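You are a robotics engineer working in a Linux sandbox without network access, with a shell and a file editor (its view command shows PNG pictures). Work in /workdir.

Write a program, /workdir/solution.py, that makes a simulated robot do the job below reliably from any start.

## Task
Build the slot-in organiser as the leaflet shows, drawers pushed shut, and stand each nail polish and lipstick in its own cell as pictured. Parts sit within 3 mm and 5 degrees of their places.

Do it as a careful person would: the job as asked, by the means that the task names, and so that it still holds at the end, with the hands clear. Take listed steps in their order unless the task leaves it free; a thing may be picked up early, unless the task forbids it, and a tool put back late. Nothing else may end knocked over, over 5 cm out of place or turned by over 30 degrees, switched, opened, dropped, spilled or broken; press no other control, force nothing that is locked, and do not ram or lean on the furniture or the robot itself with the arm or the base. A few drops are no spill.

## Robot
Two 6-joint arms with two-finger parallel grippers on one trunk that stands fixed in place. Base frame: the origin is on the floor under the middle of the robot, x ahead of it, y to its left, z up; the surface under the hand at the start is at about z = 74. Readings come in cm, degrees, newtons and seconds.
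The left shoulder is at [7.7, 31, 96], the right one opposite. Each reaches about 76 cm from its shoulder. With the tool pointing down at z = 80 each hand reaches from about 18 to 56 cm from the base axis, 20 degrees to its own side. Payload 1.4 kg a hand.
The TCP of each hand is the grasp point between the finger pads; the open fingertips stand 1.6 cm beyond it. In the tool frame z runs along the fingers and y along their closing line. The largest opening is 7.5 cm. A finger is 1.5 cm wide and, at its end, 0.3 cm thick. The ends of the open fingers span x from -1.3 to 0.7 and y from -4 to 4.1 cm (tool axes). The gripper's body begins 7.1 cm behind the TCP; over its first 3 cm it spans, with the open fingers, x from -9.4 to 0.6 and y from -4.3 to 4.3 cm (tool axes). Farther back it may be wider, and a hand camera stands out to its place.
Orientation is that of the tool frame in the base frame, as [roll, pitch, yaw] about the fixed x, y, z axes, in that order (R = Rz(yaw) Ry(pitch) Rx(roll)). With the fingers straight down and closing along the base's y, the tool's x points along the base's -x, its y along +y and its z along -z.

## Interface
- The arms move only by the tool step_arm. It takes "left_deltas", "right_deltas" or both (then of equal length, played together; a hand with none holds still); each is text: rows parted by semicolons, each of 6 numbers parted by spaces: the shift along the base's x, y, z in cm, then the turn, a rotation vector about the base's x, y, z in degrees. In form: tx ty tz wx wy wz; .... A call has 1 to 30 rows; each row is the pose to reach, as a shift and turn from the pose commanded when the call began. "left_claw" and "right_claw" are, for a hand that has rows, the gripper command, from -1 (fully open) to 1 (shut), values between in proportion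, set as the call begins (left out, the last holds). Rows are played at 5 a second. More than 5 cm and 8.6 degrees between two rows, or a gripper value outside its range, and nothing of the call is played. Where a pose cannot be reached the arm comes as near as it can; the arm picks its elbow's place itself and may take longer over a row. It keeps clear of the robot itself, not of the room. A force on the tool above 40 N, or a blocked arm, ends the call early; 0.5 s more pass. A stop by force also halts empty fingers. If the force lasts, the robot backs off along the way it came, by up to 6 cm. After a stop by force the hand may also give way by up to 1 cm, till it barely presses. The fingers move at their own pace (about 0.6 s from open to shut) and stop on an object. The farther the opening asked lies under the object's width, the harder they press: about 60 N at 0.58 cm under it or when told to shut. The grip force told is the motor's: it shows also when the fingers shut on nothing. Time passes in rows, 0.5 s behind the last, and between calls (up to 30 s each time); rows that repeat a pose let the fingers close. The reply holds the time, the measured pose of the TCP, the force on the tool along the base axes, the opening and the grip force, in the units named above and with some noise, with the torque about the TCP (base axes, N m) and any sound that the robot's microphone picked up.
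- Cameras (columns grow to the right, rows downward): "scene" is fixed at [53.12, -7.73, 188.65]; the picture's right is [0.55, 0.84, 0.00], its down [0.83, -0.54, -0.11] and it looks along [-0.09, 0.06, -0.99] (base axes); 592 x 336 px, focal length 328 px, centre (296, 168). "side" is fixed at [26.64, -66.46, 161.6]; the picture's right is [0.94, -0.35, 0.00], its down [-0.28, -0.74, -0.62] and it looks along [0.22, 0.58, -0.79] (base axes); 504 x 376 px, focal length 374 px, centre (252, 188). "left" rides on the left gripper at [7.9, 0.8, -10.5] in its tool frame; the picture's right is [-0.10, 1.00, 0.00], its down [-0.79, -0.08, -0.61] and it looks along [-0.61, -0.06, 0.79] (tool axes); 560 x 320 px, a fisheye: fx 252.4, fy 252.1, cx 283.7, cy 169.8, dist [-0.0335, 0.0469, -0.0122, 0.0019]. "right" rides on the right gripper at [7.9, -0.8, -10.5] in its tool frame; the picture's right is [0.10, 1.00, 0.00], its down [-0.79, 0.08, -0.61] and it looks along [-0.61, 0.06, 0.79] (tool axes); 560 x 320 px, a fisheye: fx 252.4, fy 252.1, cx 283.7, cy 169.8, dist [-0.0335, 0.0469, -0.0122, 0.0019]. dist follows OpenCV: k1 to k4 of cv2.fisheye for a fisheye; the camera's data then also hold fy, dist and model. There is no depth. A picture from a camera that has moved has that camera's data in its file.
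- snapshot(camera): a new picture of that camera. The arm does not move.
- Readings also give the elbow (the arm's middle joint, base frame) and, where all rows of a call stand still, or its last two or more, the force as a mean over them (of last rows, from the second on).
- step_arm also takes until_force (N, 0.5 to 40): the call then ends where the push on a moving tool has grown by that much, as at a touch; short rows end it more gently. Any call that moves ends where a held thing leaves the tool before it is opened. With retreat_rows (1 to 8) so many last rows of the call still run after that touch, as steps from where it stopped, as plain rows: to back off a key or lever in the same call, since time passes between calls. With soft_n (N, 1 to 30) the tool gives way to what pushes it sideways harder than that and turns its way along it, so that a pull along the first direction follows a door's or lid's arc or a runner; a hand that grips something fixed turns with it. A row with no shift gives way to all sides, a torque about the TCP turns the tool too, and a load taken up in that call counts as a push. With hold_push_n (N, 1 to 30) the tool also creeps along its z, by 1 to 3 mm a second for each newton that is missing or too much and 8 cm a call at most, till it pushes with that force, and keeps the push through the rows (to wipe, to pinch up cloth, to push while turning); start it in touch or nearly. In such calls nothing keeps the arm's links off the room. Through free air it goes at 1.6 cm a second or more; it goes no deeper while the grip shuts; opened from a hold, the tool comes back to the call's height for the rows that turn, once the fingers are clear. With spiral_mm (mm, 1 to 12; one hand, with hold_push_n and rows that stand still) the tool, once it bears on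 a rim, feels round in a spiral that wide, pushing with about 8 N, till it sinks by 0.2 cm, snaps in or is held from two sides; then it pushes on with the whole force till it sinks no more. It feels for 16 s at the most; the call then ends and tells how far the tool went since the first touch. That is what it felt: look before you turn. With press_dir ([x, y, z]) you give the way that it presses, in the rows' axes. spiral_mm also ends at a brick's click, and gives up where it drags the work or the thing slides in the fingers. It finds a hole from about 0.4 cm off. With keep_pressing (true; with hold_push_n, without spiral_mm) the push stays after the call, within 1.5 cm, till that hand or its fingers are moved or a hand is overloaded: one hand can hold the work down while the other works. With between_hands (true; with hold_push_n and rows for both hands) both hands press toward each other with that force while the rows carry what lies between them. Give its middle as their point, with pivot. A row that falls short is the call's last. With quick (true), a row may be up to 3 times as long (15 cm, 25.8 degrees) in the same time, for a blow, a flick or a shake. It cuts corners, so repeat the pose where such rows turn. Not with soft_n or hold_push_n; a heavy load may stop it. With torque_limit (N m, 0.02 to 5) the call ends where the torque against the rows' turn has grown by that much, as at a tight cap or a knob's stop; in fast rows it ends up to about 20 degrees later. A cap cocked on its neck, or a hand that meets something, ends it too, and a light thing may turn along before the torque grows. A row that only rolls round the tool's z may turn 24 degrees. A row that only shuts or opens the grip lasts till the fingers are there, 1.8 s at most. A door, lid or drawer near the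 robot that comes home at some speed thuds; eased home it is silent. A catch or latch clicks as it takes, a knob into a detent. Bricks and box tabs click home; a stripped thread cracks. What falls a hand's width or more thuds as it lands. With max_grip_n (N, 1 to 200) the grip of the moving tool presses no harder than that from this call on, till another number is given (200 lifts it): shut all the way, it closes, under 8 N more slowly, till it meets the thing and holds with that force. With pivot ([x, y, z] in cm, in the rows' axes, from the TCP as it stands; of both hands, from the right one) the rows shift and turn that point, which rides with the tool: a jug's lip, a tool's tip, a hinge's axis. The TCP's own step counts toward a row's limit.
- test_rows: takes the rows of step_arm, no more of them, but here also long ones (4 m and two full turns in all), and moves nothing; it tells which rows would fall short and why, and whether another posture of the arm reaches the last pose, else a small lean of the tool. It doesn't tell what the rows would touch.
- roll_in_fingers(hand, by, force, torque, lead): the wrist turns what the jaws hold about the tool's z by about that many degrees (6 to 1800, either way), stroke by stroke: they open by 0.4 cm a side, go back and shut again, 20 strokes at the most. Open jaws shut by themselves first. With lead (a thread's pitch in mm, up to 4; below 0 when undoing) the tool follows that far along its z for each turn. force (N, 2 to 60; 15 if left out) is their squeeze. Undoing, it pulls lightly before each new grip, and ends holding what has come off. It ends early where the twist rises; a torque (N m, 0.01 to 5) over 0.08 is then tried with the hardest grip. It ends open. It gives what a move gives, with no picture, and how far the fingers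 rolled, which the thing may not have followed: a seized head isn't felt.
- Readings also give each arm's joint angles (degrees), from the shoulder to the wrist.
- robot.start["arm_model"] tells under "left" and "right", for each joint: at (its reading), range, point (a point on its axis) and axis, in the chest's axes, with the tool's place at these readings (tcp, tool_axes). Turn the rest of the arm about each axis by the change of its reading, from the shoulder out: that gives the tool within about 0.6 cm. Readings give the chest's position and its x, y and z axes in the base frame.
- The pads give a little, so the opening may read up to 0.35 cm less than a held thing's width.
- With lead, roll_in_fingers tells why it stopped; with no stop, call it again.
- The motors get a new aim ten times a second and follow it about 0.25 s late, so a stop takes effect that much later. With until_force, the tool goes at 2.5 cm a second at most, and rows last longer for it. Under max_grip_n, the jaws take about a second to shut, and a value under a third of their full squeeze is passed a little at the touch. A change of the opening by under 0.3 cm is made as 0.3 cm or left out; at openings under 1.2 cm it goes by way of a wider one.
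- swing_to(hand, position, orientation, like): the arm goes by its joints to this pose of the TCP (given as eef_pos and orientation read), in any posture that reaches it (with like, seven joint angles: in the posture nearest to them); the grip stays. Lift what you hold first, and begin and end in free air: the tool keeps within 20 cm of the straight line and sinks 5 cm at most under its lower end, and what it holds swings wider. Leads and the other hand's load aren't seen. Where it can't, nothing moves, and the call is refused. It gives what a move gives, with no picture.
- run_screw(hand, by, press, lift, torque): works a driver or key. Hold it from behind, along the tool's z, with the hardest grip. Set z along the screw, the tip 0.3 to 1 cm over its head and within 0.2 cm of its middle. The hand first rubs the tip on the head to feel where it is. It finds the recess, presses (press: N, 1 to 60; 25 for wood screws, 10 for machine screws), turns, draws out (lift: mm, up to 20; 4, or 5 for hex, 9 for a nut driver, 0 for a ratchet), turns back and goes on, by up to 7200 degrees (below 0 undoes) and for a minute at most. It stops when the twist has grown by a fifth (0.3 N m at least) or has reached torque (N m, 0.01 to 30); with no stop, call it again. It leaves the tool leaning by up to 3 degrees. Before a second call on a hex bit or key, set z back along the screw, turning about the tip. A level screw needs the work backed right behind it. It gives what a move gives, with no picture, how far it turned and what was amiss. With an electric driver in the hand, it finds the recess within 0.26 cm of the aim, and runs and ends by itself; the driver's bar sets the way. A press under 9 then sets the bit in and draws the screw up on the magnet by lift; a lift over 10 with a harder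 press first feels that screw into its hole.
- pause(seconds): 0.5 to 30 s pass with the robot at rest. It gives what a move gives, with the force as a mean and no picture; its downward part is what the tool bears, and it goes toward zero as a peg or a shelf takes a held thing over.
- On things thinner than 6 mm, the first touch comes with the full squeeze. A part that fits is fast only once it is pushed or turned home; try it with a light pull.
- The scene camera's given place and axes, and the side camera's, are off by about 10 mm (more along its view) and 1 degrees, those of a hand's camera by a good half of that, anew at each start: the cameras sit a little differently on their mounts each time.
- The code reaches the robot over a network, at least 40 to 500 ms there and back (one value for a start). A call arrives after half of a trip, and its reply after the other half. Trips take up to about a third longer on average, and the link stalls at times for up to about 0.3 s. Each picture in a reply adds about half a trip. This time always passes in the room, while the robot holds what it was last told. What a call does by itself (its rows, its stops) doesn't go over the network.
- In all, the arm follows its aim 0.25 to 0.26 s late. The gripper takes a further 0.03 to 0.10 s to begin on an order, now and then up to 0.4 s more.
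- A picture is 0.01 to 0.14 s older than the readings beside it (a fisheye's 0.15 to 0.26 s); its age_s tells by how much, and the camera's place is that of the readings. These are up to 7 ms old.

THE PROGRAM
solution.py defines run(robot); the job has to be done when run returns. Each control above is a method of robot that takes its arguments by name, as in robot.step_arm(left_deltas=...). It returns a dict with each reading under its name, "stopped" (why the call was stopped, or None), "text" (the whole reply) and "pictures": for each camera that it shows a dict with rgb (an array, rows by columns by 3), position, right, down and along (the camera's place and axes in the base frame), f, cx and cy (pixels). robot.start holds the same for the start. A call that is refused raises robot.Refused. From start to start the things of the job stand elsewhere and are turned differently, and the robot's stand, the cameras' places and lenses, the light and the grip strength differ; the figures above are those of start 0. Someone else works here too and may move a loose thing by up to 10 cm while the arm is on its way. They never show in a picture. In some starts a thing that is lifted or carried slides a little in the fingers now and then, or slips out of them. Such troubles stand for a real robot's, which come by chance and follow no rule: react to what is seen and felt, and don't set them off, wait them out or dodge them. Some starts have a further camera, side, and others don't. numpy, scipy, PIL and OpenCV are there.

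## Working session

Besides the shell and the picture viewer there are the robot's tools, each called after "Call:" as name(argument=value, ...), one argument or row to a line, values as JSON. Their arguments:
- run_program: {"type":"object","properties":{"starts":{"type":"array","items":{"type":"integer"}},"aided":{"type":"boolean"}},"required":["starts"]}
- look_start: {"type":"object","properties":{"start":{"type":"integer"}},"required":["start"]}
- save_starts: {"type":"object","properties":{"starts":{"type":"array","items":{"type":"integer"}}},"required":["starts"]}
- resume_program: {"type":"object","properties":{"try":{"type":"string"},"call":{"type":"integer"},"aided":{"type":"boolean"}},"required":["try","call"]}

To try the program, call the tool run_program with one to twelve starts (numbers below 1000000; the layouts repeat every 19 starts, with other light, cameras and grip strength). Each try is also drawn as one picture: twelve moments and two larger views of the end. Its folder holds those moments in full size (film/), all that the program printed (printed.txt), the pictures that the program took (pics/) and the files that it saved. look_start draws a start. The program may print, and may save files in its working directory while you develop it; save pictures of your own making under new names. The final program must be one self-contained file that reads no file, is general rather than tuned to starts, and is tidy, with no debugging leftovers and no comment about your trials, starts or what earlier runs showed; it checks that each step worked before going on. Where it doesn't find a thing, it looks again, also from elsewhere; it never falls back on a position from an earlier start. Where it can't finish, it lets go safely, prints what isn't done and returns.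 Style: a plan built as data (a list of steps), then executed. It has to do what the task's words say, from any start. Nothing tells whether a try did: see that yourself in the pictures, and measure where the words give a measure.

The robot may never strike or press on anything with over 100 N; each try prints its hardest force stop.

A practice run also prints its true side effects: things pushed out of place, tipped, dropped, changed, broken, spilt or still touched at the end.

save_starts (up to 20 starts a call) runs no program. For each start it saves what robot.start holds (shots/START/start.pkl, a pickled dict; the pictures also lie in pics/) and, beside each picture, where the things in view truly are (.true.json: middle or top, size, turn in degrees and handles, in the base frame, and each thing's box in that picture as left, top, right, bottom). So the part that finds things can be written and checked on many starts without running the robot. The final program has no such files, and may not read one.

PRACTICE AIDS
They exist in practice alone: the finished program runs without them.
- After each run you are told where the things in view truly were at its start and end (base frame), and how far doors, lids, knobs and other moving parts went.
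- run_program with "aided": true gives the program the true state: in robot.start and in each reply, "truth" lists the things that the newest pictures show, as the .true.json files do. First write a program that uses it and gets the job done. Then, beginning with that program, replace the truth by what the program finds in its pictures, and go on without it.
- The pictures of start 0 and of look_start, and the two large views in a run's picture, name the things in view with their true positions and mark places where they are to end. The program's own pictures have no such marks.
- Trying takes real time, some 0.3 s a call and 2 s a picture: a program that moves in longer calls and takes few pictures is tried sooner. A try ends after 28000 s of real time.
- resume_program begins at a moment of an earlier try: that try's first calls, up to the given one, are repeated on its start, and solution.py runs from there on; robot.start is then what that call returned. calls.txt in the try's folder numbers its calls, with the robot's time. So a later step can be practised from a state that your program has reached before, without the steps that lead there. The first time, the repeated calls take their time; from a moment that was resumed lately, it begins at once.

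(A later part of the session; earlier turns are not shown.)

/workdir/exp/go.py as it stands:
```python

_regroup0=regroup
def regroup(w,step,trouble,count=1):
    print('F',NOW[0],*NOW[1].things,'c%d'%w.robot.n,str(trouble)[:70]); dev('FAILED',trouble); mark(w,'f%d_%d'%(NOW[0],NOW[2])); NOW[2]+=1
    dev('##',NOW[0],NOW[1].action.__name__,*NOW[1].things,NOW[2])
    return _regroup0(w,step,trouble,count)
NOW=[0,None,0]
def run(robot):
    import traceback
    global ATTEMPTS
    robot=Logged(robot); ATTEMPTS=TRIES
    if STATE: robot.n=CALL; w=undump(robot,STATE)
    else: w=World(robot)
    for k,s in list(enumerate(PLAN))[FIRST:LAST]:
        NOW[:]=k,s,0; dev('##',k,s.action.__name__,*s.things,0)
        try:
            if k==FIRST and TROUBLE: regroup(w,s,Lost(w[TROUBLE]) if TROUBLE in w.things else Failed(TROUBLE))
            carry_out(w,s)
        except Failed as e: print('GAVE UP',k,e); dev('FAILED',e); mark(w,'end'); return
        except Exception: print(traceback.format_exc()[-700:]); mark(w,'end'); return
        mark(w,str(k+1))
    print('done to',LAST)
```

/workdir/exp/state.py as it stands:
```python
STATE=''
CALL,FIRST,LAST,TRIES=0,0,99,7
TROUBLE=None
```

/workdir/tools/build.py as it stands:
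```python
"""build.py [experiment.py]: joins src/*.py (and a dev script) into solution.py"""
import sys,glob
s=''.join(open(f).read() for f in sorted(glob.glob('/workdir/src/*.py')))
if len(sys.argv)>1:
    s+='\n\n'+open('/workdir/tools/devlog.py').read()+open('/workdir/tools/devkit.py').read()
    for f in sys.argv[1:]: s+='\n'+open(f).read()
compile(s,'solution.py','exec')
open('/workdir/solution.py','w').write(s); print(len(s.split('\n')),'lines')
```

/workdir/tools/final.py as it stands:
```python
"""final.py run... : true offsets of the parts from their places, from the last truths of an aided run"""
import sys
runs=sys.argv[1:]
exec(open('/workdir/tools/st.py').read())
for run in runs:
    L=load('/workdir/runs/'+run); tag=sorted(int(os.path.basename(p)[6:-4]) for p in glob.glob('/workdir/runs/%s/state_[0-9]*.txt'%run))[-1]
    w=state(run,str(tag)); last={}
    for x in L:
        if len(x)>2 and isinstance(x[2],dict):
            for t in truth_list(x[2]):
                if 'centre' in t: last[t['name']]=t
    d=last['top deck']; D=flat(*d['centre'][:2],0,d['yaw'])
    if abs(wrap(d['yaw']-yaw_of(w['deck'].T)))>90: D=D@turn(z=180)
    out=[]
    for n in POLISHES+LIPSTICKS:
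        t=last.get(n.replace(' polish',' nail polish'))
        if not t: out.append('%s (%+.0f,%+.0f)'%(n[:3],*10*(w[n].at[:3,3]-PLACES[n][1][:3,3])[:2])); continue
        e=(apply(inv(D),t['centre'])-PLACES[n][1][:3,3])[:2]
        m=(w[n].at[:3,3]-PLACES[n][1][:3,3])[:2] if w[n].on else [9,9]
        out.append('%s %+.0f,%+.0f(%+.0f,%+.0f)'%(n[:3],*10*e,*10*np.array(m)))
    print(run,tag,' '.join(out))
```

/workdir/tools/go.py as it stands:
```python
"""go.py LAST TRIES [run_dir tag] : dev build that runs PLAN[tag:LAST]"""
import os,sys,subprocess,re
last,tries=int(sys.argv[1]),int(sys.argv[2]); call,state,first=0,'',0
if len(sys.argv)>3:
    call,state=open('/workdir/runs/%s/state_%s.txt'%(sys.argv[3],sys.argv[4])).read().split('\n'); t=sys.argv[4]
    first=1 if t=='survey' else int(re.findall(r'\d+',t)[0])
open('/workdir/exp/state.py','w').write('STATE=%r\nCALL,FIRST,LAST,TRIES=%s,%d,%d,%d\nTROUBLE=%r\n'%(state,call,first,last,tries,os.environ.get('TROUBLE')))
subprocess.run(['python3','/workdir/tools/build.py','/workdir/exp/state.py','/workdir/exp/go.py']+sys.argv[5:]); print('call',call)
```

```bash
cd /workdir; head -c 300 runs/027_start35/state_f23_0.txt; echo; grep -n "^F \|GAVE" runs/027_start35/printed.txt | head; TROUBLE="purple lipstick" python3 tools/go.py 99 7 027_start35 f23_0; cat tools/log.sh; cat tools/st.py
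```

```text
633
eJzsu3k8Vd37/y9DyFAiDUrGiEhEhLMvB4fDwSGkROZ5ylAkZYjMJE2KNIeoUIZoU0pSigyJoqJIKEUhfE/Rfa/ud7r7fn6fx+P3ez9+zh+dOq9rr73Wvl57rf3c6yqY8eAsVbrvn6Bk8djZvk7OHo4+yd/+zuhtbes6+TcPa3f7ZCeGWHpPj2T9WHpr3+RYXg8/d68A6a22nt720u5+br7O1t7e1gHJsexbve1tPT18fL39bH2TDyTHMn2PTI5l9rCbDDmQrEsXnqw+yyZ5X7JRsrjuLF1GXcaIZCe2
1:F 23 purple lipstick c633 stopped in row 10 (right hand): the held thing left the tool; the comm
2:F 23 purple lipstick c643 the purple lipstick is not where it was
3:F 23 purple lipstick c647 the purple lipstick is not where it was
4:F 23 purple lipstick c656 the purple lipstick is not where it was
5:F 23 purple lipstick c663 the purple lipstick is not where it was
6:F 23 purple lipstick c667 the purple lipstick is not where it was
7:GAVE UP 23 the purple lipstick is not where it was
2952 lines
call 633
#!/bin/bash
# log.sh run step [all] : the dev log of one step, without plain moves unless asked
d=/workdir/runs/$1
awk -v s="$2" '/^## /{on=($2==s)} on' $d/dev.txt | if [ -n "$3" ]; then cat; else grep -v '^    c[0-9]* .*/[0-9]*$'; fi | sed 's/ | \(\([a-z]* [0-9.]*\/[0-9]* *\)\{1,3\}\)\([a-z]* [0-9.]*\/[0-9]* *\)*/ | \1/' | cut -c1-200
"""helpers to load a dumped state"""
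import sys,os,glob
sys.path.insert(0,'/workdir/tools'); os.makedirs('/tmp/st',exist_ok=True); os.chdir('/tmp/st')
for _f in sorted(glob.glob('/workdir/src/*.py'))+['/workdir/tools/devlog.py','/workdir/tools/devkit.py']: exec(compile(open(_f).read(),_f,'exec'))
class Rb: n=0; last={}
def state(run,tag): return undump(Rb(),open('/workdir/runs/'+run+'/state_%s.txt'%tag).read().split('\n')[1])
from rl import load,picfiles,getpic
def pics(run,*ns):
    D='/workdir/runs/'+run; L=load(D); F=picfiles(D,L); out={}
    for n in ns: out[L[n][1]['camera']]=Picture(getpic(D,L,n,F))
    return out
def relook(w,run,ns,things):
    P=pics(run,*ns); d={}
    for cam,p in P.items():
        a=getattr(w,cam); p.balance(np.median(w.tints[cam],0)); a.read=p.T@inv(a.given_mount); d[a]=p
    return Sight(w,d,things)
def show(s): print(' '.join('%s%s'%(a.name[0],f(offset(a.T,s.nodes[a].T))) for a in s.views),'|',' '.join('%s %.2f/%d'%(short(x.name),*s.alone[x]) for x in s.things if s.alone[x][1]>3))
```

Call:
resume_program(
  try="027_start35",
  call=633,
  aided=true,
)

```text
start 35: the program ran to its end; ended at 1381 s after 104 calls; force stops 0; side effects: none; picture: runs/028_start35/film.png
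truly, at the start (base frame, cm): organiser base middle [53.5, -10.2, 75.0], turned -134.0 degrees; back panel middle [63.7, 21.5, 77.5], turned -90.0 degrees; side panel middle [59.3, 27.8, 77.5], turned -90.0 degrees; side panel middle [59.3, 15.2, 77.5], turned -90.0 degrees; small drawer middle [47.7, -35.5, 76.7], turned -90.0 degrees; small drawer middle [47.7, -47.5, 76.7], turned -90.0 degrees; top deck middle [60.5, -41.5, 76.2], turned -90.0 degrees; long divider middle [54.9, 21.5, 76.0], turned -90.0 degrees; short divider middle [50.7, 27.5, 76.0], turned -90.0 degrees; short divider middle [50.7, 15.5, 76.0], turned -90.0 degrees; short divider middle [46.5, 21.5, 76.0], turned -90.0 degrees; teal nail polish middle [39.1, -44.4, 78.5], turned -90.0 degrees; yellow nail polish middle [37.8, -21.6, 78.0], turned 47.0 degrees; blue nail polish middle [40.5, -56.3, 78.0], turned 30.0 degrees; green nail polish middle [39.1, -38.6, 78.5], turned -90.0 degrees; red lipstick middle [34.2, 35.8, 77.7], turned -49.0 degrees
truly, at the end (base frame, cm): organiser base middle [38.8, -6.7, 75.0], turned -91.0 degrees; back panel middle [42.5, -6.8, 77.8], turned -91.0 degrees; side panel middle [39.2, 2.2, 77.8], turned -1.0 degrees; side panel middle [38.7, -15.6, 77.8], turned -1.0 degrees; small drawer middle [37.2, -11.1, 77.8], turned -92.0 degrees; small drawer middle [37.4, -2.3, 77.8], turned -91.0 degrees; top deck middle [38.8, -6.7, 81.9], turned -91.0 degrees; long divider middle [38.8, -6.7, 82.7], turned -91.0 degrees; short divider middle [38.9, -2.3, 82.7], turned -1.0 degrees; short divider middle [38.7, -11.1, 82.7], turned -1.0 degrees; short divider middle [38.8, -6.7, 82.7], turned -1.0 degrees; teal nail polish middle [41.2, 0.0, 85.2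], turned 39.0 degrees; yellow nail polish middle [41.0, -4.9, 85.2], turned 45.0 degrees; blue nail polish middle [41.0, -9.0, 85.2], turned 89.0 degrees; green nail polish middle [40.7, -13.6, 85.2], turned -76.0 degrees; red lipstick middle [37.2, -0.2, 84.9], turned -155.0 degrees
F 23 purple lipstick c633 the purple lipstick is not where it was
done to 99
```

```bash
cd /workdir; tools/log.sh 028_start35 23 | head -60; python3 tools/final.py 028_start35
```

```text
## 23 fit_in purple lipstick 0
FAILED the purple lipstick is not where it was
== f23_0 call 633 cpu 2
## 23 fit_in purple lipstick 1
  find purple lipstick 1.67 [51.9 -14.6 75.1] yaw 179 tilt 90
  L636 0.1s r[0.00 -0.17 0.07 0.7 0.1 0.1] | purlip 0.25/38
     truth purlip err[14.03 -14.11 -7.20] yaw -75.8/-155 tilt 0.0/0
  L636w 0.1s r[-0.04 -0.45 0.19 1.3 0.3 0.2] | purlip 0.25/39
     truth purlip err[14.62 -14.15 -7.20] yaw -75.8/-155 tilt 0.0/0
  L636 0.1s r[0.01 -0.05 -0.11 0.0 -0.0 0.0] | purlip 0.85/38
     truth purlip err[11.00 -14.13 -9.81] yaw -2.3/-155 tilt 90.0/0
  facing purple lipstick -2 -0.72
  facing purple lipstick 178 1.00
  L638 0.2s r[-0.32 -0.03 0.11 0.2 -0.7 -0.0] | purlip 0.85/38 bas 0.33/4 oralip 1.00/32 
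     truth purlip err[11.47 -14.22 -9.81] yaw -2.9/-155 tilt 90.0/0 bas err[-0.10 0.20 0.13] yaw -91.5/-91 tilt 0.3/0
  L641 0.1s r[0.02 0.01 -0.03 -0.0 0.1 -0.0] | purlip 0.81/26 bas 0.44/6 oralip 1.00/29 
     truth purlip err[11.50 -14.22 -9.80] yaw -3.9/-155 tilt 90.0/0 bas err[-0.07 0.21 0.14] yaw -91.5/-91 tilt 0.3/0
  L646 0.2s r[0.10 0.08 -0.03 0.4 -0.2 -0.1] | purlip 0.91/64 tra 0.39/47 bas 0.58/26 grip[0.07 -0.00 -0.56 -0.2 -2.3 0.0]
     truth purlip err[19.37 -21.69 -7.95] yaw -112.4/-155 tilt 96.3/0
  L652 0.2s r[0.13 -0.07 0.03 -0.6 -0.0 0.0] | purlip 0.91/90 tra 0.52/43 bas 0.48/48 
     truth purlip err[18.29 -21.97 -9.80] yaw -89.6/-155 tilt 90.0/0
  L654 0.2s r[-0.07 -0.17 0.15 1.7 0.8 -0.1] | purlip 0.93/56 tra 0.69/41 bas 0.82/12 
     truth purlip err[18.41 -21.92 -9.78] yaw -89.3/-155 tilt 90.0/0
  L657 0.2s r[0.02 0.14 0.10 0.1 -0.0 -0.1] | purlip 0.76/55 tra 0.60/43 bas 0.74/22 
     truth purlip err[18.34 -21.92 -9.75] yaw -89.2/-155 tilt 90.0/0
  L662 0.1s r[0.27 -0.02 0.23 -1.5 0.6 -1.5] | purlip 0.81/42 tra 1.00/80 dec 1.00/8 grip[0.06 0.00 -0.26 0.2 -0.1 -0.0]
     truth purlip err[10.90 -35.50 -4.80] yaw -105.2/-155 tilt 2.7/0
  L668 0.1s r[0.01 -0.07 0.03 -0.0 0.2 -0.1] | purlip 0.96/46 tra 1.00/83 bas 0.51/49 
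     truth purlip err[10.65 -36.03 -6.70] yaw -104.5/-155 tilt 0.0/0
  L670 0.2s r[0.07 -0.12 -0.20 -0.5 0.3 -0.1] | purlip 1.00/56 tra 1.00/61 dec 0.97/20 
     truth purlip err[10.55 -35.94 -6.69] yaw -104.5/-155 tilt 0.0/0
  L673 0.1s r[-0.01 0.01 -0.03 -0.0 0.1 -0.1] | purlip 1.00/74 tra 1.00/66 bas 0.75/25 
     truth purlip err[10.52 -35.91 -6.66] yaw -104.5/-155 tilt 0.1/0
  L681 0.5s r[-0.09 -0.34 -0.13 -0.1 -0.1 -0.1] l[-0.35 -0.06 0.03 -0.6 -0.5 0.3] | purlip 0.79/76 dec 0.83/350 londiv 0.91/69 grip[-0.00 0.02 0.04 0.2 -0.7 0.0]
     truth purlip err[-0.17 -8.72 9.24] yaw 88.6/-155 tilt 1.1/0 dec err[-0.28 0.03 0.06] yaw -91.5/-91 tilt 0.3/0
  L684 0.5s r[0.15 -0.06 0.03 0.0 -0.3 0.2] l[0.05 0.01 -0.02 -0.0 -0.0 -0.0] | purlip 0.81/71 dec 0.87/354 londiv 0.66/69 grip[-0.00 -0.02 -0.02 -0.1 0.2 0.0]
     truth purlip err[-0.76 -8.75 3.94] yaw 88.5/-155 tilt 0.4/0 dec err[-0.30 0.09 0.07] yaw -91.5/-91 tilt 0.3/0
   stroke spot [0.01 -0.06 0.73] want [0.00 0.00 0.70] rot [-0.1 0.1 0.0] want [0.0 0.0 0.0]
   stroke spot [0.04 -0.22 -0.12] want [0.00 0.00 0.00] rot [-0.3 -0.1 0.0] want [0.0 0.0 0.0]
  L688 0.5s r[-0.01 -0.00 -0.06 -0.0 -0.1 -0.0] l[-0.02 0.01 0.02 0.0 0.0 0.0] | purlip 0.57/54 dec 0.88/303 londiv 0.87/69 grip[-0.11 -0.01 -0.00 -0.1 -0.2 -0.0]
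     truth purlip err[-1.01 -8.74 0.12] yaw 88.6/-155 tilt 0.7/0 dec err[-0.31 0.09 0.06] yaw -91.5/-91 tilt 0.3/0
   stroke spot [0.12 -0.17 0.42] want [0.00 0.00 0.70] rot [-0.4 -0.1 -0.0] want [0.0 0.0 0.0]
   stroke spot [0.05 -0.24 0.08] want [0.00 0.00 0.00] rot [-0.3 0.0 0.1] want [0.0 0.0 0.0]
  L692 0.5s r[0.01 0.02 -0.00 0.0 -0.0 0.0] l[-0.02 -0.00 -0.00 -0.0 0.0 -0.0] | purlip 0.57/53 dec 0.88/305 londiv 0.88/70 grip[0.09 0.03 0.00 0.1 -0.0 0.0]
     truth purlip err[-1.06 -8.53 0.05] yaw 88.5/-155 tilt 0.6/0 dec err[-0.31 0.10 0.06] yaw -91.4/-91 tilt 0.2/0
   stroke spot [0.19 -0.35 0.41] want [0.00 0.00 0.70] rot [-0.6 -0.4 0.2] want [0.0 0.0 0.0]
   stroke spot [0.09 -0.23 0.02] want [0.00 0.00 0.00] rot [-0.4 -0.1 0.3] want [0.0 0.0 0.0]
  L696 0.5s r[-0.08 0.04 0.02 -0.0 0.0 -0.1] l[-0.03 -0.02 0.01 0.0 0.0 0.0] | purlip 0.52/54 dec 0.87/318 londiv 0.83/66 grip[0.05 0.01 0.00 0.1 -0.3 0.0]
     truth purlip err[-0.89 -8.57 0.03] yaw 89.0/-155 tilt 0.8/0 dec err[-0.28 0.05 0.06] yaw -91.5/-91 tilt 0.3/0
   misfit 0.60 [0.03 0.16 -0.04 0.6 -0.1 0.6]
  L701 0.5s r[0.00 -0.02 0.03 -0.1 0.1 0.0] l[0.02 -0.01 -0.01 -0.0 -0.0 0.0] | purlip 0.73/79 dec 0.82/376 londiv 0.82/62 
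     truth purlip err[-0.87 -8.71 0.07] yaw 89.1/-155 tilt 0.3/0 dec err[-0.29 0.06 0.07] yaw -91.5/-91 tilt 0.3/0
   misfit 0.46 [-0.12 0.08 -0.00 0.0 -0.0 0.6]
== 24 call 701 cpu 21
028_start35 26 tea -2,+2(-1,+0) yel +4,+1(+4,+0) blu +1,+2(+1,+2) gre +3,-0(+2,-1) red +1,+3(+0,+2) pin (+2,+1) pur (+1,-1) ora (-2,-1)
```

View /workdir/runs/028_start35/film.png

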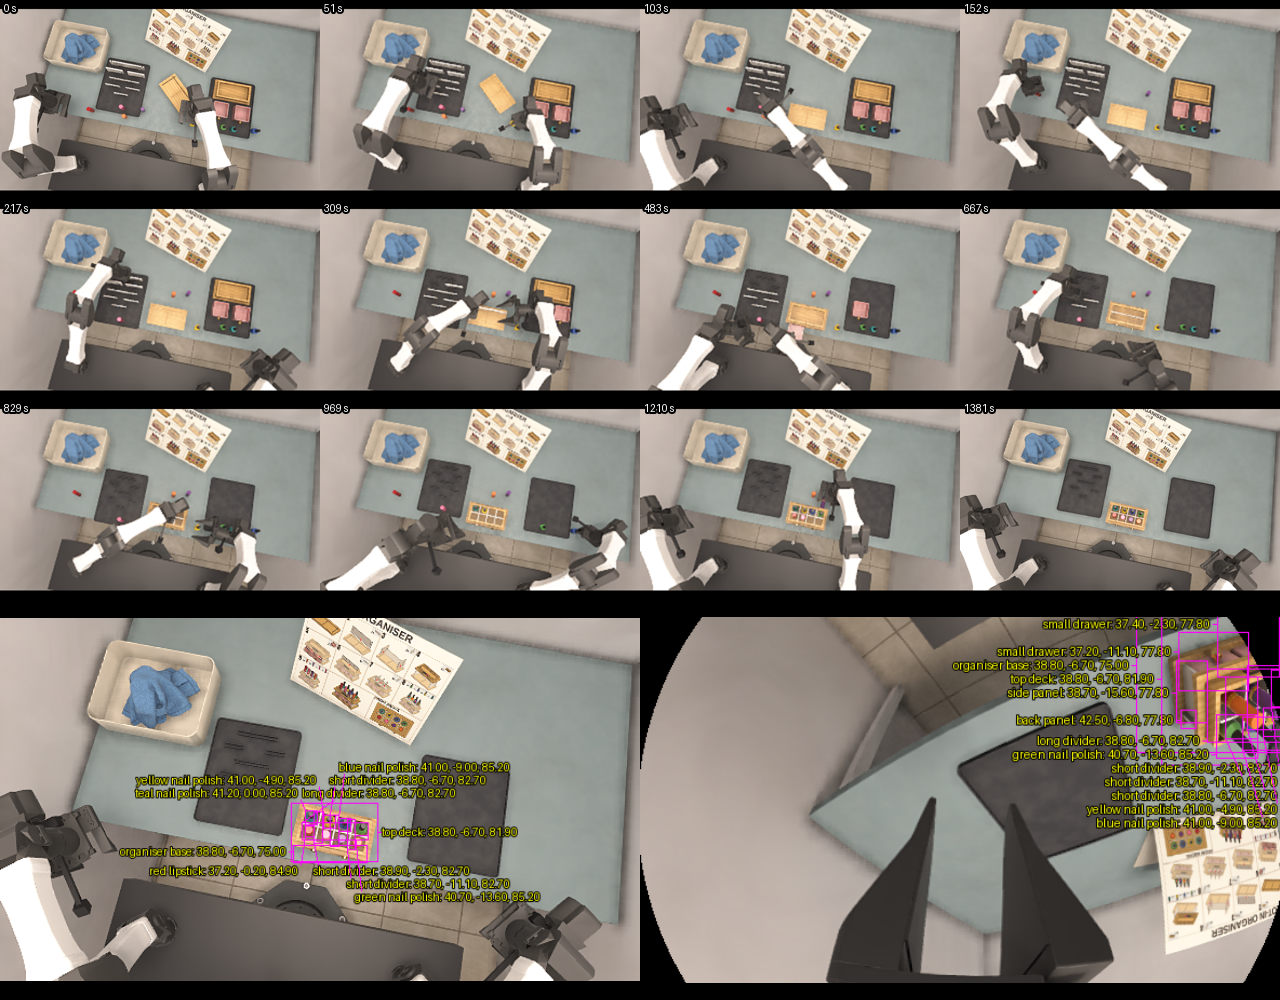

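```bash
cd /workdir; python3 tools/go.py 99 7; rm -rf /tmp/src_029; cp -r src /tmp/src_029
```

```text
2952 lines
call 0
```

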